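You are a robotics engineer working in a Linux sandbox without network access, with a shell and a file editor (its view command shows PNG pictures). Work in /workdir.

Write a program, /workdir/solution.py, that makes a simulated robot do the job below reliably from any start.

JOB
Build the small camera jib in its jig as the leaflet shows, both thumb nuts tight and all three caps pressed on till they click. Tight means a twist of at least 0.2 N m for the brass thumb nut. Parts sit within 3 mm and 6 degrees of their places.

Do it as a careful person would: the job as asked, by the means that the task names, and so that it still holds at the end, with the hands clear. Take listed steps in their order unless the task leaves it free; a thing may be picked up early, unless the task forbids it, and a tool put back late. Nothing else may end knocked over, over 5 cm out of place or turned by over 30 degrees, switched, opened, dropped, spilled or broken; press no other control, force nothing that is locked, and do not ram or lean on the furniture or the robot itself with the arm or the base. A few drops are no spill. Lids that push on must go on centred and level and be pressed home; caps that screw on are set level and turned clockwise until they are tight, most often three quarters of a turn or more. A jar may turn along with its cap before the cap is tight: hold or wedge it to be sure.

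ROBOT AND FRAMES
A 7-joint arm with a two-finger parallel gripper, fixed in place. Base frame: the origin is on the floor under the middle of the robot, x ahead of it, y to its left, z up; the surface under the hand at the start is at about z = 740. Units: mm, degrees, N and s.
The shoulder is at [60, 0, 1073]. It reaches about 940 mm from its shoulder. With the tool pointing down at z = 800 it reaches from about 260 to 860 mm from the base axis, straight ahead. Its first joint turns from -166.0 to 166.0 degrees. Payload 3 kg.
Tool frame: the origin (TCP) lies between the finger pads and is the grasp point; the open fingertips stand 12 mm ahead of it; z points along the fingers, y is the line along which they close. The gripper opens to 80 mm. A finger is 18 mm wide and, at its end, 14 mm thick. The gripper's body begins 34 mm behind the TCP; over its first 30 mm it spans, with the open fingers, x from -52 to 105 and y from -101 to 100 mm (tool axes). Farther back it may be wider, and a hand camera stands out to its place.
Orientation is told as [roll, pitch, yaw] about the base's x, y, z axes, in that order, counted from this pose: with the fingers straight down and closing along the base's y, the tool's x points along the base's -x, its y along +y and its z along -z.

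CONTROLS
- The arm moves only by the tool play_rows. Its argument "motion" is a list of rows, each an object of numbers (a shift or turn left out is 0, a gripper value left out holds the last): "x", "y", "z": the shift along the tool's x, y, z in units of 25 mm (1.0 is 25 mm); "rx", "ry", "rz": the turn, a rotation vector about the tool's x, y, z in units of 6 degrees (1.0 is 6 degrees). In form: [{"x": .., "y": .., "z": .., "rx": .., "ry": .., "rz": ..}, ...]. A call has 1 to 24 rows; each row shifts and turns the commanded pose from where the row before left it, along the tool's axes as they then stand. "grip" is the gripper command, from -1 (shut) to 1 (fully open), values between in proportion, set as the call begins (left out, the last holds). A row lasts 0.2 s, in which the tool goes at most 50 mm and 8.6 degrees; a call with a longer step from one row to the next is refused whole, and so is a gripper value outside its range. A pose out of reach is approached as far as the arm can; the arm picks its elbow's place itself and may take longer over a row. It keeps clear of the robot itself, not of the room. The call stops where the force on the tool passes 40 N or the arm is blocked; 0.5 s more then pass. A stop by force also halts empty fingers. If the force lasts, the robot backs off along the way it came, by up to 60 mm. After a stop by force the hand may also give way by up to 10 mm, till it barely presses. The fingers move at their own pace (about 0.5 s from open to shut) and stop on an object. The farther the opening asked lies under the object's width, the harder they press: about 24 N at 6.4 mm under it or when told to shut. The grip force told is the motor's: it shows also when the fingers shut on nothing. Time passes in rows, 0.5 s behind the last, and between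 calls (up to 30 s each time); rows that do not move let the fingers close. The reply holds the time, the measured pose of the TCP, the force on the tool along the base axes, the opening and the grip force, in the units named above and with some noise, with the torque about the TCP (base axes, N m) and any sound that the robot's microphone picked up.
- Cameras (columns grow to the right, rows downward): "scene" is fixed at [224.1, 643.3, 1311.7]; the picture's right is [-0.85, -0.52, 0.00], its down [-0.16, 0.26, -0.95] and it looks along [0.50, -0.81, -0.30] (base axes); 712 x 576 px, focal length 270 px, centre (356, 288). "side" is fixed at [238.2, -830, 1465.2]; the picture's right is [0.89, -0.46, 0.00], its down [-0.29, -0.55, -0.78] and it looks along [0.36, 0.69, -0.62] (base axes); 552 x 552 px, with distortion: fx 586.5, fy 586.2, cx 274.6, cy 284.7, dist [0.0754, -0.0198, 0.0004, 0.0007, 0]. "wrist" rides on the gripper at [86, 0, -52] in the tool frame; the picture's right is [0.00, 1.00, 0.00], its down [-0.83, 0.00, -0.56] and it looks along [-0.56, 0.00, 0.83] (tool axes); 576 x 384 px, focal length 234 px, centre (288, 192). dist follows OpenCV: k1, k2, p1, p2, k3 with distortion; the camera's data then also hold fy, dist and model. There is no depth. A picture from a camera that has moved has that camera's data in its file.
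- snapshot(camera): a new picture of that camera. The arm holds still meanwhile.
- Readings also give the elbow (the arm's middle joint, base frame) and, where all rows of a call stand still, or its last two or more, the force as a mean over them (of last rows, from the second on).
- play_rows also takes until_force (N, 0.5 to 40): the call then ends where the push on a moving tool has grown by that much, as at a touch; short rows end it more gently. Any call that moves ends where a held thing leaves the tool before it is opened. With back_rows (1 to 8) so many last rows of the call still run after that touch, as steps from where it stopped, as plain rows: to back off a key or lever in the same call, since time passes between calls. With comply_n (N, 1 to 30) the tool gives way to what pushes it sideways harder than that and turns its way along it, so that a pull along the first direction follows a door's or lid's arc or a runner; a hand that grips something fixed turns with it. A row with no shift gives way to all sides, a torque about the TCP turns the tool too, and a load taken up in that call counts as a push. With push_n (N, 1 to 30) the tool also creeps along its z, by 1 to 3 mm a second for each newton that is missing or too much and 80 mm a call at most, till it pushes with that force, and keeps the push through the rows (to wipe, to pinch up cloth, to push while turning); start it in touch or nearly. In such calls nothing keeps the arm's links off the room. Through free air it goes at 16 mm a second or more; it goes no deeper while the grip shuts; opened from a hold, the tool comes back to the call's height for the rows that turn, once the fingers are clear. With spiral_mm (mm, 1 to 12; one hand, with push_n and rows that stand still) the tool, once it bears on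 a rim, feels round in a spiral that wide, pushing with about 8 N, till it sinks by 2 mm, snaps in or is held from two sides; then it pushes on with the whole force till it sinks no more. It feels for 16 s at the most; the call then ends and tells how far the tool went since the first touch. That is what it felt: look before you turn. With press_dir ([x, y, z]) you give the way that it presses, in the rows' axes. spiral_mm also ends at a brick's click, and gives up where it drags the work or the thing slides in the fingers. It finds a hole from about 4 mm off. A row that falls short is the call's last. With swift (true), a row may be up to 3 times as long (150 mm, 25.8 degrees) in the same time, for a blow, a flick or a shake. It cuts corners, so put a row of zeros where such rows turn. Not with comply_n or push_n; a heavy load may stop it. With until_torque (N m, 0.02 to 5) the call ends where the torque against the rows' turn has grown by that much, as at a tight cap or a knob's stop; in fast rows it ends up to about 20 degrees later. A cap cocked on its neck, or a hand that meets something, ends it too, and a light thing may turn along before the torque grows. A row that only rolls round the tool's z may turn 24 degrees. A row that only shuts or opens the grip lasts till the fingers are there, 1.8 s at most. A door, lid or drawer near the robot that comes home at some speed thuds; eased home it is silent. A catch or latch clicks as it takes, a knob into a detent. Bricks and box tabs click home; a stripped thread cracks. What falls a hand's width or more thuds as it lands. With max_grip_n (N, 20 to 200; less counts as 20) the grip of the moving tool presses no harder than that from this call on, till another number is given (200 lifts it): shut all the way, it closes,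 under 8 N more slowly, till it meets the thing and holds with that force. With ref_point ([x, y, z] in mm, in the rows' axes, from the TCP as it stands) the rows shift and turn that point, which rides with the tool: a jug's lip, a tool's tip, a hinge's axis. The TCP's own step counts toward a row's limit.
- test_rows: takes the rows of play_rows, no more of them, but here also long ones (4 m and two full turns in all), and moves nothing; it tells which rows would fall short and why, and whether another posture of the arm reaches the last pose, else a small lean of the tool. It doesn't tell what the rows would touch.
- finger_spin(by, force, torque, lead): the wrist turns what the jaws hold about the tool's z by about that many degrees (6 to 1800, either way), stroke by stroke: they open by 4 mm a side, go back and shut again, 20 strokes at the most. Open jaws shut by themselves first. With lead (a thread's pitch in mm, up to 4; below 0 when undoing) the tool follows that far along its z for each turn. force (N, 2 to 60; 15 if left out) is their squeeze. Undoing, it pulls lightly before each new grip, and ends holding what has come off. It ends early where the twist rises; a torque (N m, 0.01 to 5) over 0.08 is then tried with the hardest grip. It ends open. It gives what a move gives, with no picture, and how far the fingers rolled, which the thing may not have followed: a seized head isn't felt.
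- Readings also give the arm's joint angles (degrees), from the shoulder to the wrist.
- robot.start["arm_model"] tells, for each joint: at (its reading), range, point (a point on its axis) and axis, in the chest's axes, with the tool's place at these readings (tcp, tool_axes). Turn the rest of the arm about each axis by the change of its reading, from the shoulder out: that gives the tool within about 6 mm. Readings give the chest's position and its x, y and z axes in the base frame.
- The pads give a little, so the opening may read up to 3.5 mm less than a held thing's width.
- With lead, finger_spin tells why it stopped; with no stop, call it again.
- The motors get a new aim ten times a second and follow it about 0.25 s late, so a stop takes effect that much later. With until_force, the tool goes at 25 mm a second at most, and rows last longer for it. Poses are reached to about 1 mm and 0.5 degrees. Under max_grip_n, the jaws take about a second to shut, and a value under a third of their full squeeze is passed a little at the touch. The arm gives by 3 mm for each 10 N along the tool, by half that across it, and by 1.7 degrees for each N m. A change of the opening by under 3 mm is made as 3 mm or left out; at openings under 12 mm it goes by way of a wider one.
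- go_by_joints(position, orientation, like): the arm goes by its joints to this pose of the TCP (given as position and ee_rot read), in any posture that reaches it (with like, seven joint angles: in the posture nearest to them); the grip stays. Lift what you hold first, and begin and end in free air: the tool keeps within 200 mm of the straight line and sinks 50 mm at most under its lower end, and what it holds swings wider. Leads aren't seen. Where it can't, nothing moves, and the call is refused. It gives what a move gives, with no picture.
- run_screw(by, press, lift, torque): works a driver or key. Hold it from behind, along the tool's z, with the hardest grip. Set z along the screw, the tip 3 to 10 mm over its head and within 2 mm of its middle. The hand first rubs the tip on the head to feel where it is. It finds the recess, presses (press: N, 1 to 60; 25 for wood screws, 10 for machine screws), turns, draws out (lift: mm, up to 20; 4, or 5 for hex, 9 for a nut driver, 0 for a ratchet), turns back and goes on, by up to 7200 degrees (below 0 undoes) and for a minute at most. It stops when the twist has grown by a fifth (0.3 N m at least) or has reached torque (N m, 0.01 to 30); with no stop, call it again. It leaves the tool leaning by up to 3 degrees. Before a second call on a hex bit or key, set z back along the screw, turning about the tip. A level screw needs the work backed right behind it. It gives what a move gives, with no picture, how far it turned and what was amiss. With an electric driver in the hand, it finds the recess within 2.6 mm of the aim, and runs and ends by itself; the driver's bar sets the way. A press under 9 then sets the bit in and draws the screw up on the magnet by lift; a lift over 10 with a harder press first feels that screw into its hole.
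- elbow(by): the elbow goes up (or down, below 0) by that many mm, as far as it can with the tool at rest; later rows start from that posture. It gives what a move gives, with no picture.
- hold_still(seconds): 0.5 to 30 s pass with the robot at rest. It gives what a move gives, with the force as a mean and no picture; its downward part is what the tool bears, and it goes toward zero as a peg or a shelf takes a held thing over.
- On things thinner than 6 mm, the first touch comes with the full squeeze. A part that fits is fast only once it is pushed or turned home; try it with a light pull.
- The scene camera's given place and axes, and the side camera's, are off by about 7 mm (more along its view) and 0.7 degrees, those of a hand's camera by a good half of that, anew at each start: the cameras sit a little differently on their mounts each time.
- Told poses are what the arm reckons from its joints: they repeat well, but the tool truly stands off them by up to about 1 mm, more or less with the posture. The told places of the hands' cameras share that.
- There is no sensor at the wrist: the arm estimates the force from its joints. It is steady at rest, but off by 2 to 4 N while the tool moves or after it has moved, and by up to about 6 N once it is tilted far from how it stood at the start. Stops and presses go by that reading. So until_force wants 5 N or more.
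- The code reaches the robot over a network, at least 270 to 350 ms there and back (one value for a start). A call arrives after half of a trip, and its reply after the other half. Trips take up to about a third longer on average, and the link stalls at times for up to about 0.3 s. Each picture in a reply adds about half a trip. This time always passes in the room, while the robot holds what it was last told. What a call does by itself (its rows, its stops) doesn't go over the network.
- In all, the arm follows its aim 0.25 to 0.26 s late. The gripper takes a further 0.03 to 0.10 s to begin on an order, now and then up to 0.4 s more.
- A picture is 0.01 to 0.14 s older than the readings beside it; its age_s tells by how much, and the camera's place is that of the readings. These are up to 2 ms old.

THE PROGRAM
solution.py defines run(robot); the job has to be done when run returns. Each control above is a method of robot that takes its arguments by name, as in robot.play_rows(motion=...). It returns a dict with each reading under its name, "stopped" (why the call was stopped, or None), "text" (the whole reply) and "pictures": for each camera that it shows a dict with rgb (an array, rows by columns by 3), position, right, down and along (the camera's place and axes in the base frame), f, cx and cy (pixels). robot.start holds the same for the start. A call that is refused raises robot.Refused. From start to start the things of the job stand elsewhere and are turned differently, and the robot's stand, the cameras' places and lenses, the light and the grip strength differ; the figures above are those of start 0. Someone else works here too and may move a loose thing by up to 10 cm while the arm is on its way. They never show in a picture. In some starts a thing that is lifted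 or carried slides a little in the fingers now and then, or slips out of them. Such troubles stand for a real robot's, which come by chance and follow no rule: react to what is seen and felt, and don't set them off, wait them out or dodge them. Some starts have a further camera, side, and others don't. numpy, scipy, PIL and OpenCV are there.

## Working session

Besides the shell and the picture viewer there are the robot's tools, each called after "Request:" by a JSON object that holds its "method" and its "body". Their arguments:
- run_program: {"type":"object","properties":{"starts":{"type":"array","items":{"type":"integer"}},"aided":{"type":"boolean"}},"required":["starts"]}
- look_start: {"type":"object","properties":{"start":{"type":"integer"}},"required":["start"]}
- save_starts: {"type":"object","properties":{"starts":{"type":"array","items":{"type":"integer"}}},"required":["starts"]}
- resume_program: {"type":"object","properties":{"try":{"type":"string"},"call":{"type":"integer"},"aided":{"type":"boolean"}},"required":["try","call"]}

Start 0 reads:
time_s: 0.0
position: [431.2, 9.1, 1072.9]
ee_rot: [0.0, -0.1, 0.0]
ft_force: [0.0, 0.0, 0.0]
torque: [0.0, 0.0, 0.0]
grip_width: 79.9
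grip_force: 0.0
joint angles: [0.5, -31.6, 0.8, 149.3, 0.5, 62.2, 1.0]
elbow: [-35.1, 0.1, 1384.9]
chest position: [0.0, 0.1, 1073.0]
chest axes: [[1.0, 0.0, 0.0], [0.0, 1.0, 0.0], [0.0, 0.0, 1.0]]
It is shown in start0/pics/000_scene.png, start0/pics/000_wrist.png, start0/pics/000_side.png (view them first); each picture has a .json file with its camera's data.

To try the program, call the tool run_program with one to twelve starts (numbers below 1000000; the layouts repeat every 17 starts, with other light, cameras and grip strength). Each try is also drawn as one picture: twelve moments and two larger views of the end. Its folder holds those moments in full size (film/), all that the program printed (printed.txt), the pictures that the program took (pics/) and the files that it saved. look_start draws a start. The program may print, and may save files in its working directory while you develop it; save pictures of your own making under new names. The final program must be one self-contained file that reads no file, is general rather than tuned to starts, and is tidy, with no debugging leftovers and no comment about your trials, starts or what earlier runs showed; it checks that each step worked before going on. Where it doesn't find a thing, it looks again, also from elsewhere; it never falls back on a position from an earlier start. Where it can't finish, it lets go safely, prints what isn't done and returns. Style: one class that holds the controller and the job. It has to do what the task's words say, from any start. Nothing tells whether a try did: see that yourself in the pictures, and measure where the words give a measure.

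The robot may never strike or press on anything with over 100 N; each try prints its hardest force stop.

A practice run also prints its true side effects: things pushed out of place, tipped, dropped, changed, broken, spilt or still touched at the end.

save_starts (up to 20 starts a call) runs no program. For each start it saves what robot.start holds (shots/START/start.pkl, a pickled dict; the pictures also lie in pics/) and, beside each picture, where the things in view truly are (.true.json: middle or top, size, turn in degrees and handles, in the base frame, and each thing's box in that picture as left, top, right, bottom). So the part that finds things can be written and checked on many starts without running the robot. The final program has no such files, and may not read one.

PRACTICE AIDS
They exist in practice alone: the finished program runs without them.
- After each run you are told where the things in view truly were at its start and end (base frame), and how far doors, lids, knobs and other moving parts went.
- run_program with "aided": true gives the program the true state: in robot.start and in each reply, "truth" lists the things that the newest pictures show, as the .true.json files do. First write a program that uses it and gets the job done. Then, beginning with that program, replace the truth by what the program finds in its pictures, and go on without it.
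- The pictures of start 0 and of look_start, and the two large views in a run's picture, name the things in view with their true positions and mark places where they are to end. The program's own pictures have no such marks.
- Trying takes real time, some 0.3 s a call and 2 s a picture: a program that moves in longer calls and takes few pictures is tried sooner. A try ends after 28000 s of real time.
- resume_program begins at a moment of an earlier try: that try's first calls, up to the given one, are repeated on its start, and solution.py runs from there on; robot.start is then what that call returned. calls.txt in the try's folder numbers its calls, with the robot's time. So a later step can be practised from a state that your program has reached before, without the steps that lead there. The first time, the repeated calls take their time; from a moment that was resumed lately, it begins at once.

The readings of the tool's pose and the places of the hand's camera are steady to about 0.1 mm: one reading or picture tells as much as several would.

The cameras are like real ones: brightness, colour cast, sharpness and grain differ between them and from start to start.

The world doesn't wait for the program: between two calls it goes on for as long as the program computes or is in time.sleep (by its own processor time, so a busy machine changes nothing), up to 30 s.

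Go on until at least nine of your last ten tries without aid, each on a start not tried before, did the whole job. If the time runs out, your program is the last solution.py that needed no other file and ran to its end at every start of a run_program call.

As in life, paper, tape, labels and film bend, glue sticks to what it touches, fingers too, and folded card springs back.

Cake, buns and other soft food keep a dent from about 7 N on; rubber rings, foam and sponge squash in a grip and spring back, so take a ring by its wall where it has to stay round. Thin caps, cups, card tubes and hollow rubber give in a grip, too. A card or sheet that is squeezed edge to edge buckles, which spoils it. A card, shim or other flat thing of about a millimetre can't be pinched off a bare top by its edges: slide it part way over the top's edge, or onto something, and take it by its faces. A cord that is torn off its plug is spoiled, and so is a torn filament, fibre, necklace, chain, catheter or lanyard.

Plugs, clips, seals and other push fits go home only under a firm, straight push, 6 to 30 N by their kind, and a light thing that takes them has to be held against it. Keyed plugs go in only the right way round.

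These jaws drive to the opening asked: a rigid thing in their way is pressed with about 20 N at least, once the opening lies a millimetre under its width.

```bash
cd /workdir && ls -laR . | head -50 && cat start0/pics/*.json; nproc; free -g; python3 -c "import cv2, scipy, numpy; print(cv2.__version__, scipy.__version__, numpy.__version__)"
```

```text
.:
total 16
drwxr-xr-x  4 agent agent 4096 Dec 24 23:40 .
drwxr-xr-x 22 root  root  4096 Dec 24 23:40 ..
drwxr-xr-x  2 agent agent 4096 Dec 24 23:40 pics
drwxr-xr-x  3 agent agent 4096 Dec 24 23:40 start0

./pics:
total 8
drwxr-xr-x 2 agent agent 4096 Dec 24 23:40 .
drwxr-xr-x 4 agent agent 4096 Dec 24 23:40 ..

./start0:
total 12
drwxr-xr-x 3 agent agent 4096 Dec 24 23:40 .
drwxr-xr-x 4 agent agent 4096 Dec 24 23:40 ..
drwxr-xr-x 2 agent agent 4096 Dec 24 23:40 pics

./start0/pics:
total 1476
drwxr-xr-x 2 agent agent   4096 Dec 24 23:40 .
drwxr-xr-x 3 agent agent   4096 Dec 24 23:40 ..
-rw-r--r-- 1 agent agent    194 Jan  1  1970 000_scene.json
-rw-r--r-- 1 agent agent 696524 Jan  1  1970 000_scene.png
-rw-r--r-- 1 agent agent    275 Jan  1  1970 000_side.json
-rw-r--r-- 1 agent agent 489679 Jan  1  1970 000_side.png
-rw-r--r-- 1 agent agent    190 Jan  1  1970 000_wrist.json
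-rw-r--r-- 1 agent agent 295054 Jan  1  1970 000_wrist.png
{"position": [224.1, 643.3, 1311.7], "right": [-0.8537, -0.5207, 0.0], "down": [-0.1562, 0.2561, -0.9539], "along": [0.4967, -0.8144, -0.3], "f": 270.2, "cx": 356.0, "cy": 288.0, "age_s": 0.044}{"position": [238.2, -830.0, 1465.2], "right": [0.8862, -0.4633, 0.0], "down": [-0.2878, -0.5505, -0.7837], "along": [0.3631, 0.6945, -0.6212], "f": 586.5, "cx": 274.6, "cy": 284.7, "fy": 586.2, "dist": [0.0754, -0.0198, 0.0004, 0.0007, 0], "model": "radial", "age_s": 0.051}{"position": [345.4, 8.5, 1125.3], "right": [-0.0024, 1.0, -0.0004], "down": [0.8265, 0.0021, 0.563], "along": [0.563, 0.0009, -0.8265], "f": 233.7, "cx": 288.0, "cy": 192.0, "age_s": 0.031}2
               total        used        free      shared  buff/cache   available
Mem:               3           0           3           0           0           3
Swap:              0           0           0
4.12.0 1.16.1 2.3.5
```

View /workdir/start0/pics/000_scene.png

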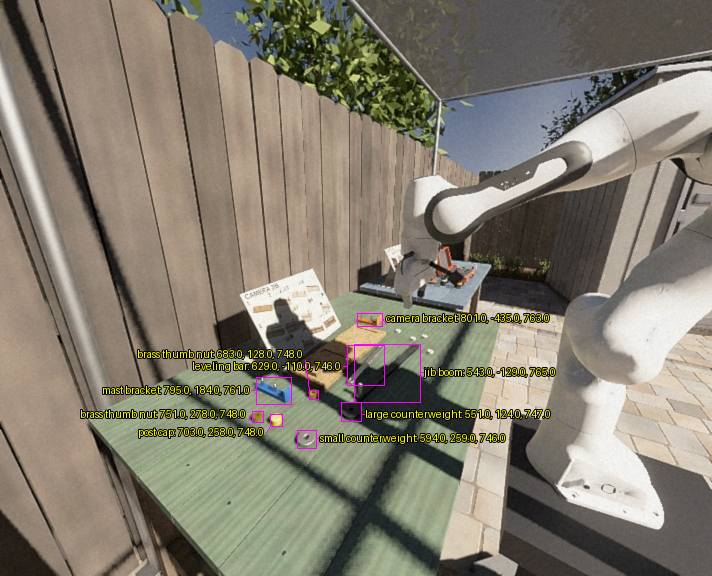

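View /workdir/start0/pics/000_wrist.png

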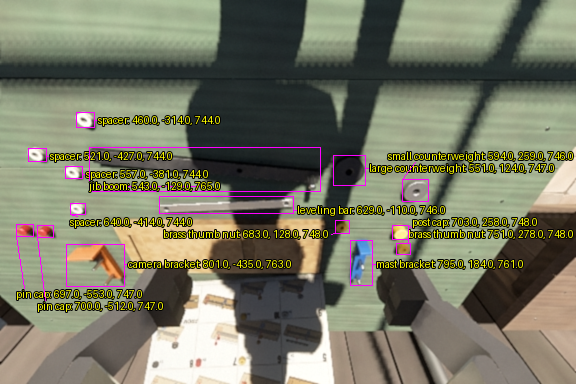

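View /workdir/start0/pics/000_side.png

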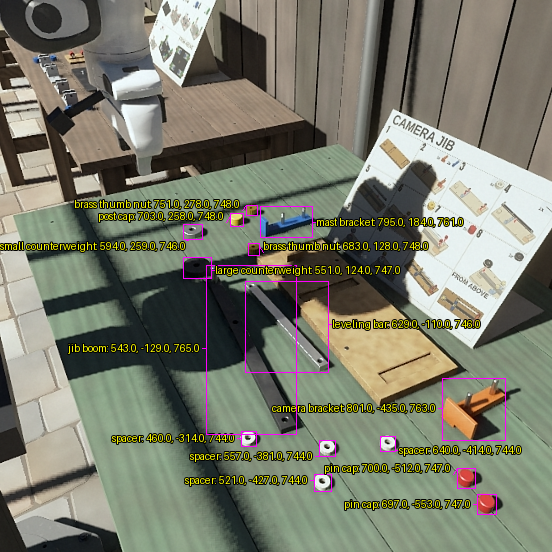

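Request:
{"method": "save_starts", "body": {"starts": [0,1,2,3,4,5,6,7,8,9,10,11,12,13,14,15,16]}}

```text
shots/0: start.pkl, pics/000_scene.true.json, pics/000_wrist.true.json, pics/000_side.true.json
shots/1: start.pkl, pics/000_scene.true.json, pics/000_wrist.true.json, pics/000_side.true.json
shots/2: start.pkl, pics/000_scene.true.json, pics/000_wrist.true.json, pics/000_side.true.json
shots/3: start.pkl, pics/000_scene.true.json, pics/000_wrist.true.json, pics/000_side.true.json
shots/4: start.pkl, pics/000_scene.true.json, pics/000_wrist.true.json, pics/000_side.true.json
shots/5: start.pkl, pics/000_scene.true.json, pics/000_wrist.true.json, pics/000_side.true.json
shots/6: start.pkl, pics/000_scene.true.json, pics/000_wrist.true.json, pics/000_side.true.json
shots/7: start.pkl, pics/000_scene.true.json, pics/000_wrist.true.json, pics/000_side.true.json
shots/8: start.pkl, pics/000_scene.true.json, pics/000_wrist.true.json, pics/000_side.true.json
shots/9: start.pkl, pics/000_scene.true.json, pics/000_wrist.true.json, pics/000_side.true.json
shots/10: start.pkl, pics/000_scene.true.json, pics/000_wrist.true.json, pics/000_side.true.json
shots/11: start.pkl, pics/000_scene.true.json, pics/000_wrist.true.json, pics/000_side.true.json
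shots/12: start.pkl, pics/000_scene.true.json, pics/000_wrist.true.json, pics/000_side.true.json
shots/13: start.pkl, pics/000_scene.true.json, pics/000_wrist.true.json, pics/000_side.true.json
shots/14: start.pkl, pics/000_scene.true.json, pics/000_wrist.true.json, pics/000_side.true.json
shots/15: start.pkl, pics/000_scene.true.json, pics/000_wrist.true.json, pics/000_side.true.json
shots/16: start.pkl, pics/000_scene.true.json, pics/000_wrist.true.json, pics/000_side.true.json
```

Request:
{"method": "look_start", "body": {"start": 1}}

```text
time_s: 0.0
position: [504.0, 21.7, 1055.1]
ee_rot: [0.0, 0.0, 0.0]
ft_force: [0.0, 0.0, 0.0]
torque: [0.0, 0.0, 0.0]
grip_width: 80.1
grip_force: 0.0
joint angles: [1.8, -16.7, 0.9, 139.3, 0.3, 57.4, 2.6]
elbow: [48.1, 0.9, 1398.9]
chest position: [-0.2, 0.0, 1073.1]
chest axes: [[1.0, -0.0004, 0.0], [0.0004, 1.0, 0.0], [0.0, 0.0, 1.0]]
pictures: runs/002_start1/pics/000_scene.png, runs/002_start1/pics/000_wrist.png, runs/002_start1/pics/000_side.png
```

```bash
cd /workdir && ls shots/0 shots/0/pics; cat shots/0/pics/000_wrist.true.json; echo; cat shots/0/pics/000_side.true.json | head -c 1500; python3 -c "
import pickle
s=pickle.load(open('shots/0/start.pkl','rb'))
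for k,v in s.items():
    if k=='pictures':
        for c,p in v.items(): print(c,{a:(b if a!='rgb' else b.shape) for a,b in p.items()})
    else: print(k,v)
"
```

```text
shots/0:
pics
start.pkl

shots/0/pics:
000_scene.json
000_scene.png
000_scene.true.json
000_side.json
000_side.png
000_side.true.json
000_wrist.json
000_wrist.png
000_wrist.true.json
{"time_s": 0.0, "things": [{"name": "mast bracket", "centre": [795.0, 184.0, 761.0], "size": [25.0, 124.0, 42.0], "yaw": -88.0, "tilt": 0, "foot_top_z": [740.0, 782.0], "box": [350, 240, 372, 285]}, {"name": "camera bracket", "centre": [801.0, -435.0, 763.0], "size": [57.0, 108.0, 45.0], "yaw": -87.0, "tilt": 0, "foot_top_z": [740.0, 785.0], "box": [66, 244, 124, 286]}, {"name": "spacer", "centre": [460.0, -314.0, 744.0], "size": [22.0, 22.0, 8.0], "yaw": -64.0, "tilt": 0, "foot_top_z": [740.0, 748.0], "box": [76, 112, 94, 127]}, {"name": "spacer", "centre": [521.0, -427.0, 744.0], "size": [22.0, 22.0, 8.0], "yaw": -110.0, "tilt": 0, "foot_top_z": [740.0, 748.0], "box": [28, 148, 46, 161]}, {"name": "spacer", "centre": [557.0, -381.0, 744.0], "size": [22.0, 22.0, 8.0], "yaw": -95.0, "tilt": 0, "foot_top_z": [740.0, 748.0], "box": [65, 166, 82, 178]}, {"name": "spacer", "centre": [640.0, -414.0, 744.0], "size": [22.0, 22.0, 8.0], "yaw": -101.0, "tilt": 0, "foot_top_z": [740.0, 748.0], "box": [70, 203, 85, 214]}, {"name": "jib boom", "centre": [543.0, -129.0, 765.0], "size": [400.0, 25.0, 50.0], "yaw": -96.0, "tilt": 0, "foot_top_z": [740.0, 789.0], "box": [89, 147, 320, 191]}, {"name": "leveling bar", "centre": [629.0, -110.0, 746.0], "size": [264.0, 18.0, 12.0], "yaw": -87.0, "tilt": 0, "foot_top_z": [740.0, 752.0], "box": [159, 196, 293, 213]}, {"name": "large counterweight", "centre": [551.0, 124.0, 747.0], "size": [56.0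, 56.0, 14.0], "yaw": -94.0, "tilt": 0, "foot_top_z": [740.0, 754.0], "box": [333, 155, 365, 185]}, {"name": "small counterweight", "centre": [594.0, 259.0, 746.0], "size": [44.0, 44.0, 12.0], "yaw": -59.0, "tilt": 0, "foot_top_z": [740.0, 752.0], "box": [402, 179, 428, 201]}, {"name": "brass thumb nut", "centre": [683.0, 128.0, 748.0], "size": [26.0, 26.0, 16.0], "yaw": -122.0, "tilt": 0, "foot_top_z": [740.0, 756.0], "box": [335, 220, 349, 233]}, {"name": "pin cap", "centre": [697.0, -553.0, 747.0], "size": [20.0, 20.0, 15.0], "yaw": -111.0, "tilt": 0, "foot_top_z": [740.0, 755.0], "box": [16, 224, 33, 236]}, {"name": "brass thumb nut", "centre": [751.0, 278.0, 748.0], "size": [26.0, 26.0, 16.0], "yaw": -114.0, "tilt": 0, "foot_top_z": [740.0, 756.0], "box": [396, 243, 410, 254]}, {"name": "pin cap", "centre": [700.0, -512.0, 747.0], "size": [20.0, 20.0, 15.0], "yaw": -103.0, "tilt": 0, "foot_top_z": [740.0, 755.0], "box": [37, 225, 53, 237]}, {"name": "post cap", "centre": [703.0, 258.0, 748.0], "size": [28.0, 28.0, 17.0], "yaw": -93.0, "tilt": 0, "foot_top_z": [740.0, 757.0], "box": [392, 225, 408, 239]}]}
{"time_s": 0.0, "things": [{"name": "mast bracket", "centre": [795.0, 184.0, 761.0], "size": [25.0, 124.0, 42.0], "yaw": -88.0, "tilt": 0, "foot_top_z": [740.0, 782.0], "box": [260, 206, 312, 237]}, {"name": "camera bracket", "centre": [801.0, -435.0, 763.0], "size": [57.0, 108.0, 45.0], "yaw": -87.0, "tilt": 0, "foot_top_z": [740.0, 785.0], "box": [442, 378, 505, 440]}, {"name": "spacer", "centre": [460.0, -314.0, 744.0], "size": [22.0, 22.0, 8.0], "yaw": -64.0, "tilt": 0, "foot_top_z": [740.0, 748.0], "box": [241, 431, 256, 446]}, {"name": "spacer", "centre": [521.0, -427.0, 744.0], "size": [22.0, 22.0, 8.0], "yaw": -110.0, "tilt": 0, "foot_top_z": [740.0, 748.0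], "box": [314, 474, 331, 491]}, {"name": "spacer", "centre": [557.0, -381.0, 744.0], "size": [22.0, 22.0, 8.0], "yaw": -95.0, "tilt": 0, "foot_top_z": [740.0, 748.0], "box": [319, 440, 335, 456]}, {"name": "spacer", "centre": [640.0, -414.0, 744.0], "size": [22.0, 22.0, 8.0], "yaw": -101.0, "tilt": 0, "foot_top_z": [740.0, 748.0], "box": [380, 436, 395, 451]}, {"name": "jib boom", "centre": [543.0, -129.0, 765.0], "size": [400.0, 25.0, 50.0], "yaw": -96.0, "tilt": 0, "foot_top_z": [740.0, 789.0], "box": [206, 265, 296, 434]}, {"name": "leveling bar", "centre": [629.0, -110.0, 746.0], "size": [264.0, 18.0, 12.0], "yaw": -87.0, "tilt": 0, "foot_top_z": [740.0, 752.0], "box": [245, 281, 328, 372]}, {"name": "large counterweight", "centre": [551.0, 124.0, 747.0], "size": [56.0, 56.0, 14.0], "yaw": -94.0, "tilt": 0, "foostopped None
text time_s: 0.0
position: [431.2, 9.1, 1072.9]
ee_rot: [0.0, -0.1, 0.0]
ft_force: [0.0, 0.0, 0.0]
torque: [0.0, 0.0, 0.0]
grip_width: 79.9
grip_force: 0.0
joint angles: [0.5, -31.6, 0.8, 149.3, 0.5, 62.2, 1.0]
elbow: [-35.1, 0.1, 1384.9]
chest position: [0.0, 0.1, 1073.0]
chest axes: [[1.0, 0.0, 0.0], [0.0, 1.0, 0.0], [0.0, 0.0, 1.0]]
time_s 0.0
position [431.2, 9.1, 1072.9]
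ee_rot [0.0, -0.1, 0.0]
ft_force [0.0, 0.0, 0.0]
torque [0.0, 0.0, 0.0]
grip_width 79.9
grip_force 0.0
joint angles [0.5, -31.6, 0.8, 149.3, 0.5, 62.2, 1.0]
elbow [-35.1, 0.1, 1384.9]
chest position [0.0, 0.1, 1073.0]
chest axes [[1.0, 0.0, 0.0], [0.0, 1.0, 0.0], [0.0, 0.0, 1.0]]
scene {'position': array([ 224.1,  643.3, 1311.7]), 'right': array([-0.8537, -0.5207,  0.    ]), 'down': array([-0.1562,  0.2561, -0.9539]), 'along': array([ 0.4967, -0.8144, -0.3   ]), 'f': 270.2, 'cx': 356.0, 'cy': 288.0, 'age_s': 0.044, 'rgb': (576, 712, 3)}
wrist {'position': array([ 345.4,    8.5, 1125.3]), 'right': array([-2.4e-03,  1.0e+00, -4.0e-04]), 'down': array([0.8265, 0.0021, 0.563 ]), 'along': array([ 0.563 ,  0.0009, -0.8265]), 'f': 233.7, 'cx': 288.0, 'cy': 192.0, 'age_s': 0.031, 'rgb': (384, 576, 3)}
side {'position': array([ 238.2, -830. , 1465.2]), 'right': array([ 0.8862, -0.4633,  0.    ]), 'down': array([-0.2878, -0.5505, -0.7837]), 'along': array([ 0.3631,  0.6945, -0.6212]), 'f': 586.5, 'cx': 274.6, 'cy': 284.7, 'fy': 586.2, 'dist': array([ 0.0754, -0.0198,  0.0004,  0.0007,  0.    ]), 'model': 'radial', 'age_s': 0.051, 'rgb': (552, 552, 3)}
arm_model {'at': [0.54, -31.61, 0.81, 149.32, 0.48, 62.22, 0.97], 'range': [[-164.0, 164.0], [-99.0, 99.0], [-164.0, 164.0], [6.0, 174.0], [-164.0, 164.0], [-33.0, 179.0], [-209.0, 119.0]], 'point': [[60.0, 0.0, 0.0], [60.0, 0.0, 0.0], [-105.6, -1.6, 269.1], [-35.4, 0.3, 312.4], [342.9, 7.6, 206.8], [342.9, 7.6, 206.8], [431.0, 9.2, 100.0]], 'axis': [[0.0, 0.0, 1.0], [-0.0095, 1.0, 0.0], [-0.5241, -0.005, 0.8516], [-0.0215, 0.9997, -0.0074], [0.8852, 0.0156, -0.465], [-0.0176, 0.9998, 0.0001], [0.0013, 0.0001, -1.0]], 'slides': [False, False, False, False, False, False, False], 'tcp': [431.1, 9.2, 0.0], 'tool_axes': [[-1.0, -0.0007,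 -0.0013], [-0.0007, 1.0, 0.0001], [0.0013, 0.0001, -1.0]]}
```

View /workdir/runs/002_start1/pics/000_side.png

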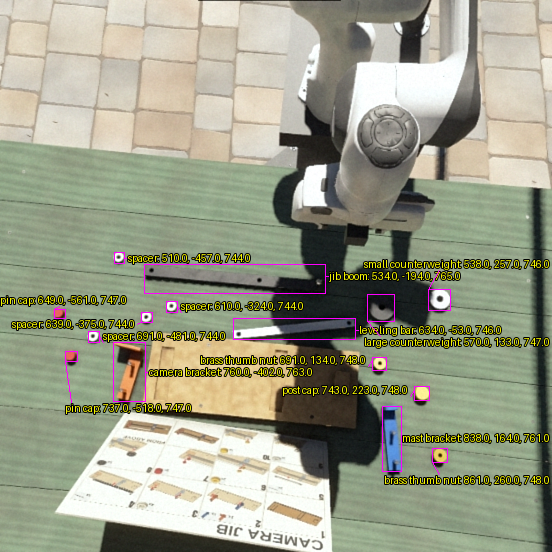

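View /workdir/runs/002_start1/pics/000_wrist.png

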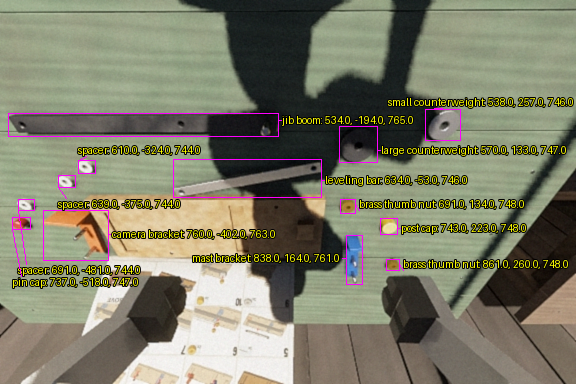

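```bash
cd /workdir && cat > /tmp/m.py <<'E'
import pickle, json, numpy as np, cv2, glob
ims=[]
for i in range(17):
    s=pickle.load(open(f'shots/{i}/start.pkl','rb'))
    w=s['pictures']['wrist']
    print(i, s['position'], s['ee_rot'], s['chest position'], list(s['pictures']), w['f'], w['rgb'].shape, w.get('dist'))
    ims.append(w['rgb'])
    th={}
    for f in glob.glob(f'shots/{i}/pics/*.true.json'):
        for t in json.load(open(f))['things']:
            th[(t['name'],tuple(t['centre']))]=t
    print('   ', '; '.join(f"{k[0]} {int(k[1][0])},{int(k[1][1])},{int(k[1][2])} y{int(t['yaw'])}" for k,t in sorted(th.items())))
ims.append(ims[0]*0)
ims=[cv2.resize(a,(576,384)) for a in ims]
for j in range(2):
    M=np.vstack([np.hstack(ims[j*9+r*3:j*9+r*3+3]) for r in range(3)])
    cv2.imwrite(f'/tmp/mont{j}.png',M[:,:,::-1])
E
python3 /tmp/m.py
```

```text
0 [431.2, 9.1, 1072.9] [0.0, -0.1, 0.0] [0.0, 0.1, 1073.0] ['scene', 'wrist', 'side'] 233.7 (384, 576, 3) None
    brass thumb nut 683,128,748 y-122; brass thumb nut 751,278,748 y-114; camera bracket 801,-435,763 y-87; jib boom 543,-129,765 y-96; large counterweight 551,124,747 y-94; leveling bar 629,-110,746 y-87; mast bracket 795,184,761 y-88; pin cap 697,-553,747 y-111; pin cap 700,-512,747 y-103; post cap 703,258,748 y-93; small counterweight 594,259,746 y-59; spacer 460,-314,744 y-64; spacer 521,-427,744 y-110; spacer 557,-381,744 y-95; spacer 640,-414,744 y-101
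1 [504.0, 21.7, 1055.1] [0.0, 0.0, 0.0] [-0.2, 0.0, 1073.1] ['scene', 'wrist', 'side'] 233.7 (384, 576, 3) None
    brass thumb nut 691,134,748 y-99; brass thumb nut 861,260,748 y-127; camera bracket 760,-402,763 y-98; jib boom 534,-194,765 y-90; large counterweight 570,133,747 y-55; leveling bar 634,-53,746 y-78; mast bracket 838,164,761 y-82; pin cap 649,-561,747 y-77; pin cap 737,-518,747 y-115; post cap 743,223,748 y-109; small counterweight 538,257,746 y-84; spacer 510,-457,744 y-119; spacer 610,-324,744 y-71; spacer 639,-375,744 y-69; spacer 691,-481,744 y-113
2 [380.7, -300.4, 1008.6] [0.0, 0.0, 0.0] [-0.2, -0.0, 1072.9] ['scene', 'wrist', 'side'] 233.7 (384, 576, 3) None
    brass thumb nut 740,223,748 y-98; brass thumb nut 877,242,748 y-69; camera bracket 820,-468,763 y-106; jib boom 541,-98,765 y-79; large counterweight 592,166,747 y-86; leveling bar 633,-200,746 y-95; mast bracket 818,165,761 y-95; pin cap 528,-512,747 y-129; pin cap 733,-429,747 y-97; post cap 748,107,748 y-73; small counterweight 665,155,746 y-99; spacer 487,-424,744 y-96; spacer 497,-327,744 y-80; spacer 557,-385,744 y-93; spacer 606,-381,744 y-125
3 [417.4, 9.1, 1008.2] [-0.1, -0.2, 0.1] [0.1, 0.0, 1072.8] ['scene', 'wrist', 'side'] 233.7 (384, 576, 3) None
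    brass thumb nut 630,125,748 y-101; brass thumb nut 822,242,748 y-110; camera bracket 750,-449,763 y-88; jib boom 535,-100,765 y-91; large counterweight 473,18,747 y-86; leveling bar 627,-53,746 y-103; mast bracket 831,157,761 y-122; pin cap 629,-516,747 y-92; pin cap 717,-528,747 y-76; post cap 537,166,748 y-117; small counterweight 686,126,746 y-95; spacer 446,-336,744 y-64; spacer 522,-372,744 y-124; spacer 590,-294,744 y-99; spacer 597,-443,744 y-107
4 [467.7, 129.4, 1008.4] [0.0, 0.0, 0.0] [-0.1, 0.1, 1072.9] ['scene', 'wrist', 'side'] 233.7 (384, 576, 3) None
    brass thumb nut 738,269,748 y-112; brass thumb nut 793,248,748 y-96; camera bracket 888,-312,763 y-107; jib boom 521,-147,765 y-98; large counterweight 587,145,747 y-110; leveling bar 608,-65,746 y-97; mast bracket 768,141,761 y-116; pin cap 679,-558,747 y-60; pin cap 691,-395,747 y-92; post cap 662,224,748 y-110; small counterweight 508,105,746 y-83; spacer 593,-365,744 y-85; spacer 612,-296,744 y-76; spacer 631,-453,744 y-78; spacer 695,-509,744 y-67
5 [338.9, -292.7, 1086.1] [0.0, 0.0, 0.0] [0.0, -0.1, 1073.0] ['scene', 'wrist', 'side'] 233.7 (384, 576, 3) None
    brass thumb nut 743,218,748 y-66; brass thumb nut 831,270,748 y-75; camera bracket 843,-439,763 y-75; jib boom 570,-58,765 y-96; large counterweight 485,37,747 y-65; leveling bar 649,-174,746 y-87; mast bracket 703,137,761 y-126; pin cap 540,-447,747 y-111; pin cap 757,-524,747 y-90; post cap 553,188,748 y-71; small counterweight 547,265,746 y-79; spacer 529,-335,744 y-67; spacer 594,-486,744 y-60; spacer 648,-455,744 y-78; spacer 747,-404,744 y-86
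6 [423.5, -348.2, 990.4] [0.0, 0.0, 0.0] [-0.1, 0.1, 1073.0] ['scene', 'wrist', 'side'] 233.7 (384, 576, 3) None
    brass thumb nut 739,272,748 y-114; brass thumb nut 849,247,748 y-115; camera bracket 729,-403,763 y-96; jib boom 541,-155,765 y-76; large counterweight 534,119,747 y-90; leveling bar 651,-108,746 y-94; mast bracket 741,157,761 y-78; pin cap 685,-468,747 y-106; pin cap 797,-466,747 y-90; post cap 668,238,748 y-68; small counterweight 632,140,746 y-91; spacer 498,-424,744 y-70; spacer 587,-388,744 y-97; spacer 613,-447,744 y-109; spacer 642,-405,744 y-78
7 [420.0, -2.0, 1077.7] [0.0, 0.1, 0.0] [-0.0, 0.2, 1073.0] ['scene', 'wrist', 'side'] 233.7 (384, 576, 3) None
    brass thumb nut 796,263,748 y-117; brass thumb nut 847,204,748 y-100; camera bracket 807,-448,763 y-58; jib boom 561,-120,765 y-92; large counterweight 604,157,747 y-85; leveling bar 653,-113,746 y-87; mast bracket 758,118,761 y-96; pin cap 614,-528,747 y-113; pin cap 666,-539,747 y-67; post cap 622,237,748 y-107; small counterweight 652,305,746 y-116; spacer 508,-345,744 y-57; spacer 576,-455,744 y-119; spacer 625,-385,744 y-67; spacer 715,-459,744 y-56
8 [480.7, 169.6, 1028.3] [0.0, 0.0, -0.1] [0.0, 0.1, 1073.0] ['scene', 'wrist', 'side'] 233.7 (384, 576, 3) None
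    brass thumb nut 728,279,748 y-111; brass thumb nut 835,241,748 y-94; camera bracket 755,-433,763 y-72; jib boom 530,-162,765 y-92; large counterweight 646,143,747 y-88; leveling bar 655,-103,746 y-94; mast bracket 792,137,761 y-62; pin cap 541,-494,747 y-121; pin cap 681,-534,747 y-95; post cap 626,204,748 y-90; small counterweight 471,109,746 y-62; spacer 540,-445,744 y-109; spacer 604,-383,744 y-55; spacer 606,-445,744 y-75; spacer 615,-328,744 y-118
9 [353.7, -258.9, 1081.1] [0.0, 0.0, 0.0] [0.0, -0.3, 1072.9] ['scene', 'wrist', 'side'] 233.7 (384, 576, 3) None
    brass thumb nut 758,124,748 y-55; brass thumb nut 844,258,748 y-60; camera bracket 742,-430,763 y-112; jib boom 543,-135,765 y-79; large counterweight 569,135,747 y-86; leveling bar 650,-173,746 y-96; mast bracket 867,155,761 y-59; pin cap 598,-502,747 y-108; pin cap 717,-558,747 y-106; post cap 637,170,748 y-122; small counterweight 469,135,746 y-69; spacer 555,-458,744 y-119; spacer 596,-384,744 y-73; spacer 632,-336,744 y-89; spacer 651,-485,744 y-115
10 [394.6, 391.4, 1078.1] [-0.1, 0.0, 0.0] [0.1, 0.0, 1073.0] ['scene', 'wrist', 'side'] 233.7 (384, 576, 3) None
    brass thumb nut 712,238,748 y-94; brass thumb nut 805,274,748 y-93; camera bracket 801,-407,763 y-108; jib boom 563,-135,765 y-88; large counterweight 554,127,747 y-71; leveling bar 611,-86,746 y-88; mast bracket 728,143,761 y-111; pin cap 637,-539,747 y-66; pin cap 707,-550,747 y-90; post cap 764,212,748 y-92; small counterweight 571,240,746 y-86; spacer 554,-396,744 y-79; spacer 661,-282,744 y-90; spacer 682,-399,744 y-122; spacer 712,-447,744 y-94
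11 [355.0, 331.0, 1038.4] [0.0, -0.1, 0.0] [0.1, 0.1, 1072.9] ['scene', 'wrist', 'side'] 233.7 (384, 576, 3) None
    brass thumb nut 662,142,748 y-89; brass thumb nut 801,215,748 y-117; camera bracket 800,-440,763 y-73; jib boom 568,-75,765 y-90; large counterweight 637,54,747 y-63; leveling bar 654,-150,746 y-90; mast bracket 766,142,761 y-75; pin cap 529,-509,747 y-110; pin cap 609,-538,747 y-94; post cap 601,205,748 y-112; small counterweight 476,139,746 y-113; spacer 545,-368,744 y-95; spacer 620,-340,744 y-87; spacer 625,-460,744 y-85; spacer 710,-442,744 y-76
12 [483.5, -49.4, 1041.0] [0.0, 0.0, 0.0] [-0.0, 0.2, 1073.0] ['scene', 'wrist', 'side'] 233.7 (384, 576, 3) None
    brass thumb nut 762,215,748 y-129; brass thumb nut 858,224,748 y-121; camera bracket 767,-397,763 y-100; jib boom 550,-64,765 y-90; large counterweight 633,130,747 y-67; leveling bar 617,-190,746 y-92; mast bracket 785,128,761 y-68; pin cap 512,-421,747 y-78; pin cap 774,-470,747 y-85; post cap 679,236,748 y-59; small counterweight 527,210,746 y-105; spacer 458,-346,744 y-97; spacer 553,-305,744 y-90; spacer 573,-367,744 y-119; spacer 585,-443,744 y-73
13 [437.3, 8.0, 997.0] [0.0, 0.0, 0.1] [0.0, 0.0, 1073.1] ['scene', 'wrist', 'side'] 233.7 (384, 576, 3) None
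    brass thumb nut 749,280,748 y-58; brass thumb nut 873,255,748 y-65; camera bracket 848,-434,763 y-71; jib boom 539,-132,765 y-103; large counterweight 599,132,747 y-70; leveling bar 637,-104,746 y-87; mast bracket 768,133,761 y-89; pin cap 638,-537,747 y-62; pin cap 708,-469,747 y-79; post cap 684,207,748 y-56; small counterweight 475,185,746 y-61; spacer 544,-459,744 y-89; spacer 552,-405,744 y-104; spacer 616,-398,744 y-94; spacer 628,-347,744 y-93
14 [411.0, -93.4, 1040.0] [0.0, 0.0, 0.0] [0.1, -0.0, 1073.1] ['scene', 'wrist', 'side'] 233.7 (384, 576, 3) None
    brass thumb nut 718,157,748 y-116; brass thumb nut 851,226,748 y-105; camera bracket 750,-408,763 y-80; jib boom 522,-128,765 y-76; large counterweight 595,137,747 y-89; leveling bar 633,-54,746 y-91; mast bracket 867,91,761 y-119; pin cap 615,-539,747 y-110; pin cap 740,-562,747 y-117; post cap 717,213,748 y-92; small counterweight 501,148,746 y-69; spacer 581,-354,744 y-82; spacer 645,-369,744 y-74; spacer 647,-323,744 y-61; spacer 667,-482,744 y-120
15 [458.8, 119.0, 1059.4] [0.0, 0.0, -0.1] [-0.1, -0.1, 1073.1] ['scene', 'wrist', 'side'] 233.7 (384, 576, 3) None
    brass thumb nut 813,149,748 y-104; brass thumb nut 841,238,748 y-105; camera bracket 802,-405,763 y-67; jib boom 553,-96,765 y-91; large counterweight 467,62,747 y-72; leveling bar 615,-111,746 y-95; mast bracket 706,111,761 y-88; pin cap 622,-552,747 y-89; pin cap 687,-426,747 y-112; post cap 739,212,748 y-61; small counterweight 568,181,746 y-120; spacer 596,-364,744 y-57; spacer 604,-457,744 y-89; spacer 643,-343,744 y-122; spacer 684,-497,744 y-87
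16 [553.2, -28.1, 1050.6] [0.0, 0.1, 0.1] [-0.1, 0.0, 1073.0] ['scene', 'wrist', 'side'] 233.7 (384, 576, 3) None
    brass thumb nut 765,264,748 y-115; brass thumb nut 865,149,748 y-111; camera bracket 763,-399,763 y-80; jib boom 535,-150,765 y-103; large counterweight 555,133,747 y-60; leveling bar 653,-136,746 y-93; mast bracket 683,126,761 y-57; pin cap 609,-496,747 y-78; pin cap 696,-552,747 y-58; post cap 697,247,748 y-128; small counterweight 582,263,746 y-94; spacer 509,-442,744 y-75; spacer 525,-390,744 y-72; spacer 595,-395,744 y-88; spacer 742,-510,744 y-114
```

View /tmp/mont0.png

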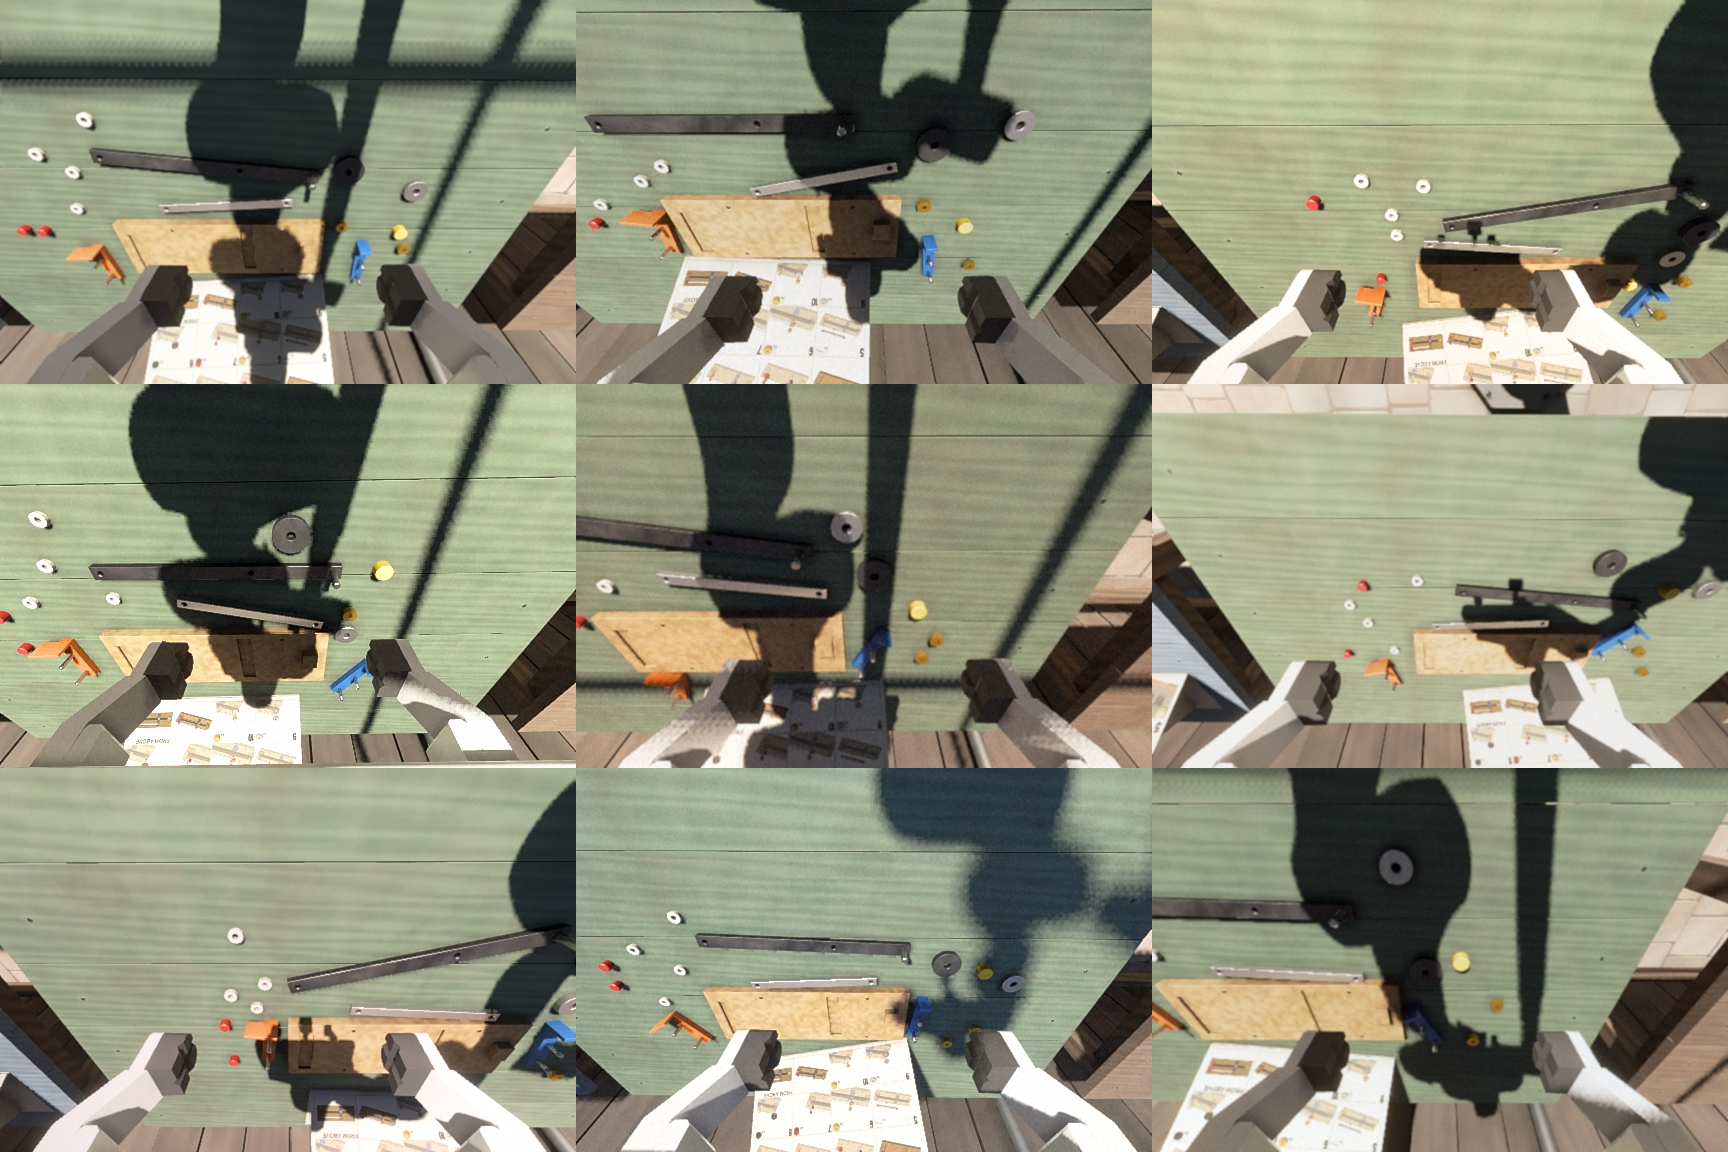

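View /tmp/mont1.png

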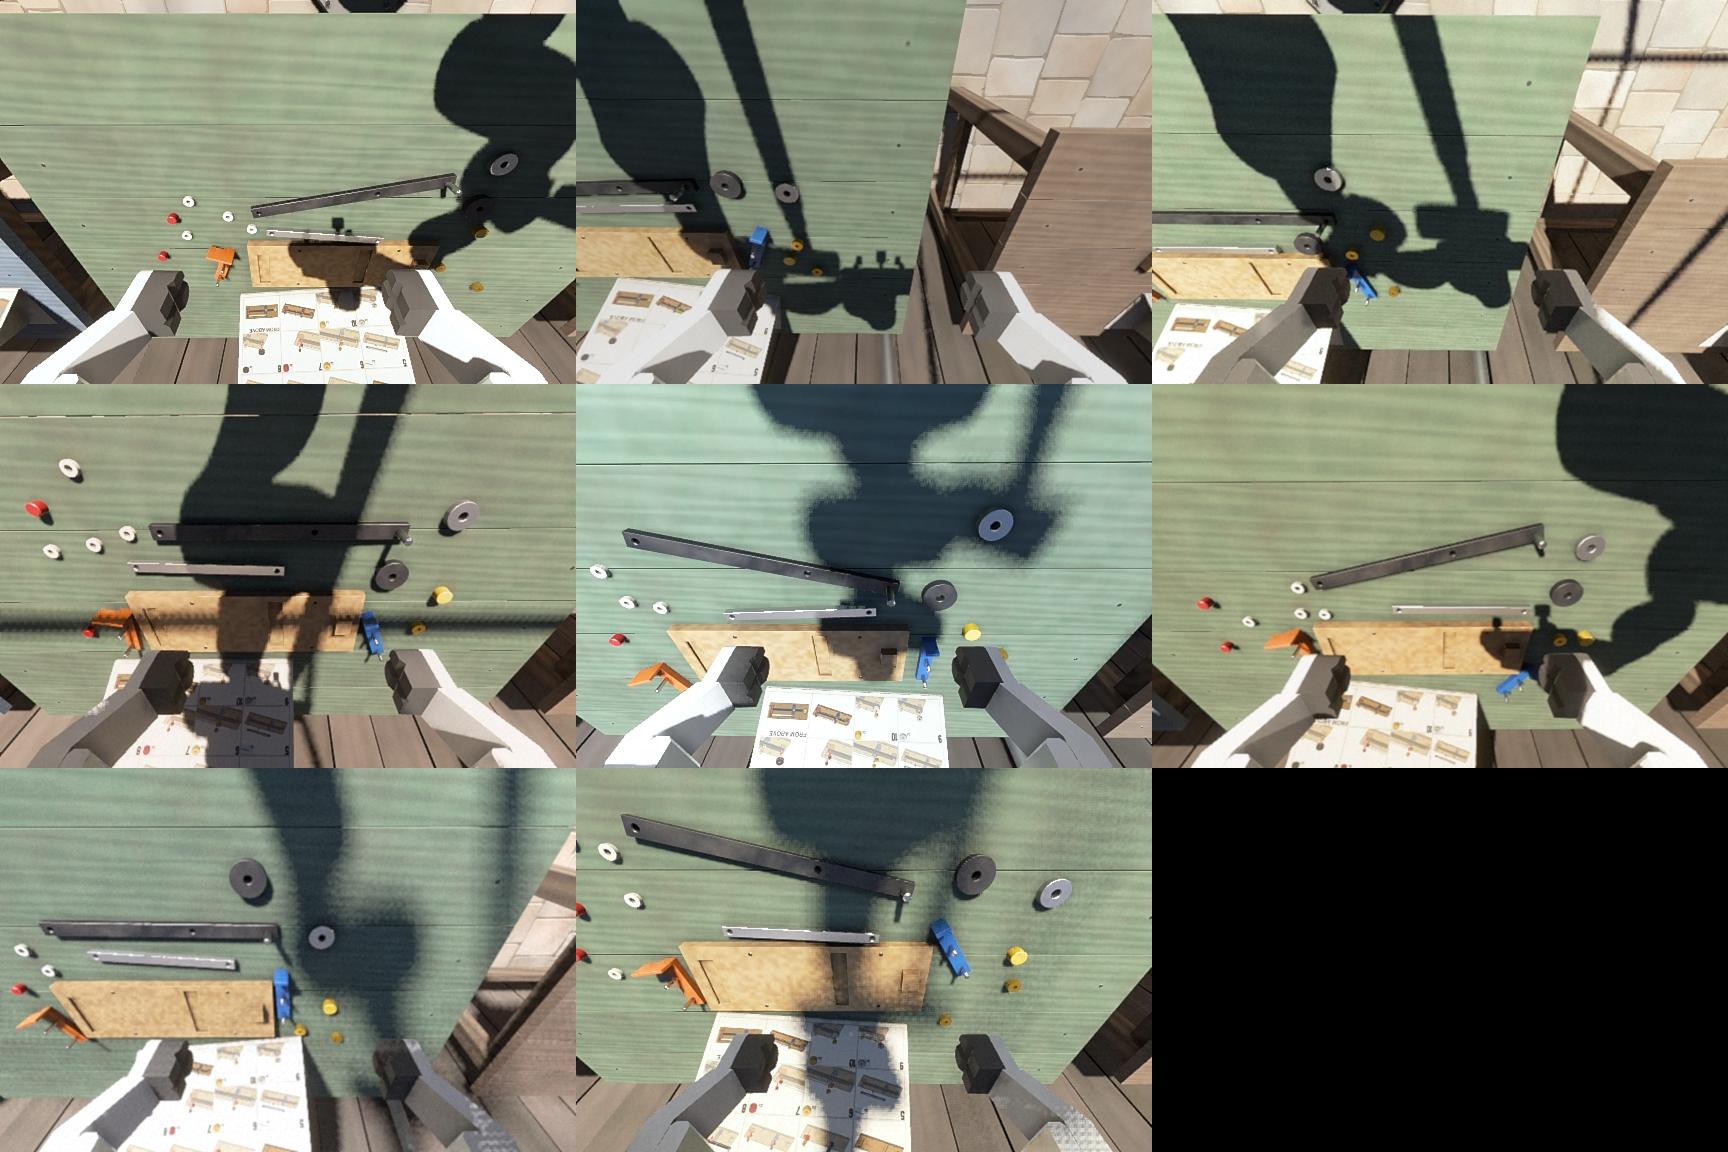

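```bash
cd /workdir && mkdir -p dev && cat > dev/geo.py <<'E'
import numpy as np, json, cv2
def load(path):
    c=json.load(open(path.replace('.png','.json')))
    for k in ('position','right','down','along'): c[k]=np.array(c[k],float)
    c['rgb']=cv2.imread(path)[:,:,::-1].copy()
    return c
def ray(c,u,v):
    x,y=(u-c['cx'])/c['f'],(v-c['cy'])/c.get('fy',c['f'])
    if c.get('dist') is not None:
        p=cv2.undistortPoints(np.array([[[x,y]]],float),np.eye(3),np.array(c['dist'],float))[0,0]; x,y=p
    return c['along']+x*c['right']+y*c['down']
def onz(c,u,v,z):
    d=ray(c,u,v); return c['position']+d*(z-c['position'][2])/d[2]
def proj(c,P):
    P=np.asarray(P,float)-c['position']
    z=P@c['along']
    return np.stack([c['cx']+c['f']*(P@c['right'])/z, c['cy']+c.get('fy',c['f'])*(P@c['down'])/z],-1)
def tri(obs):
    A=np.zeros((3,3));b=np.zeros(3)
    for c,u,v in obs:
        d=ray(c,u,v);d/=np.linalg.norm(d);M=np.eye(3)-np.outer(d,d);A+=M;b+=M@c['position']
    return np.linalg.solve(A,b)
E
python3 -c "
import sys; sys.path.insert(0,'dev')
from geo import *
s=load('start0/pics/000_side.png'); c=load('start0/pics/000_scene.png'); w=load('start0/pics/000_wrist.png')
print(onz(s,308,247,740),onz(s,475,347,740))
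print(tri([(s,394,110),(c,240,293)]))
print(onz(w,114,220,755),onz(w,325,220,755),onz(w,320,272,755))
"
```

```text
[787.07194282  63.77923745 740.        ] [ 890.21167799 -335.46139908  740.        ]
[1008.52671008  102.35357561 1004.95581669]
[ 669.36693544 -354.30589163  755.        ] [668.15578512  86.29289367 755.        ] [839.42123863  89.44262817 755.        ]
```

```bash
cd /workdir && cat > dev/base.py <<'E'
import numpy as np, cv2
from scipy.spatial.transform import Rotation as Rot
R0=np.diag([-1.,1.,-1.])
def ori(r=0,p=0,y=0): return Rot.from_euler('xyz',[r,p,y],degrees=True).as_matrix()@R0
class B:
    def __init__(s,robot):
        s.r=robot; s.last=robot.start; s.p=np.array(s.last['position'],float); s.R=ori(*s.last['ee_rot'])
    def rows(s,p,R,step=45,turn=8):
        p=np.array(p,float); rv=Rot.from_matrix(s.R.T@R).as_rotvec()
        n=max(1,int(np.ceil(max(np.linalg.norm(p-s.p)/step,np.degrees(np.linalg.norm(rv))/turn))))
        out=[];Rc=s.R
        for i in range(n):
            d=Rc.T@((p-s.p)/n)/25; w=np.degrees(rv)/n/6
            out.append(dict(x=d[0],y=d[1],z=d[2],rx=w[0],ry=w[1],rz=w[2])); Rc=Rc@Rot.from_rotvec(rv/n).as_matrix()
        return out
    def go(s,p,R,step=45,turn=8,**k):
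        rows=s.rows(p,R,step,turn)
        for i in range(0,len(rows),24):
            s.last=s.r.play_rows(motion=rows[i:i+24],**k)
            if s.last['stopped']: break
        s.p=np.array(s.last['position'],float); s.R=ori(*s.last['ee_rot'])
        print('go',np.round(p,1),'->',s.last['position'],s.last['ee_rot'],s.last['stopped'],s.last['ft_force'],s.last['joint angles'],list(s.last.get('pictures',{})))
        return s.last
    def camto(s,c,R,**k):
        return s.go(np.array(c)-R@np.array([86,0,-52.]),R,**k)
    def snap(s,cam='wrist'):
        s.last=s.r.snapshot(camera=cam); return s.last['pictures'][cam]
E
cat dev/base.py > solution.py; cat >> solution.py <<'E'
def run(robot):
    b=B(robot)
    R=ori(0,-31,0)
    n=np.array([-np.cos(np.radians(25)),0,np.sin(np.radians(25))]); up=np.array([np.sin(np.radians(25)),0,np.cos(np.radians(25))])
    c0=np.array([945,-125,870.])
    b.camto(c0+n*280,R); print(b.last['text']); b.snap(); print(b.last['text'])
    for v in (75,-5,-70):
        for y in (110,0,-110):
            b.camto(c0+n*165+up*v+[0,y,0],R); b.snap()
    b.go([650,-130,950],ori(0,20,0)); b.snap()
    for y in (20,-130,-280):
        b.go([780,y,860],ori(0,10,0)); b.snap()
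E
```

```text
(no output)
```

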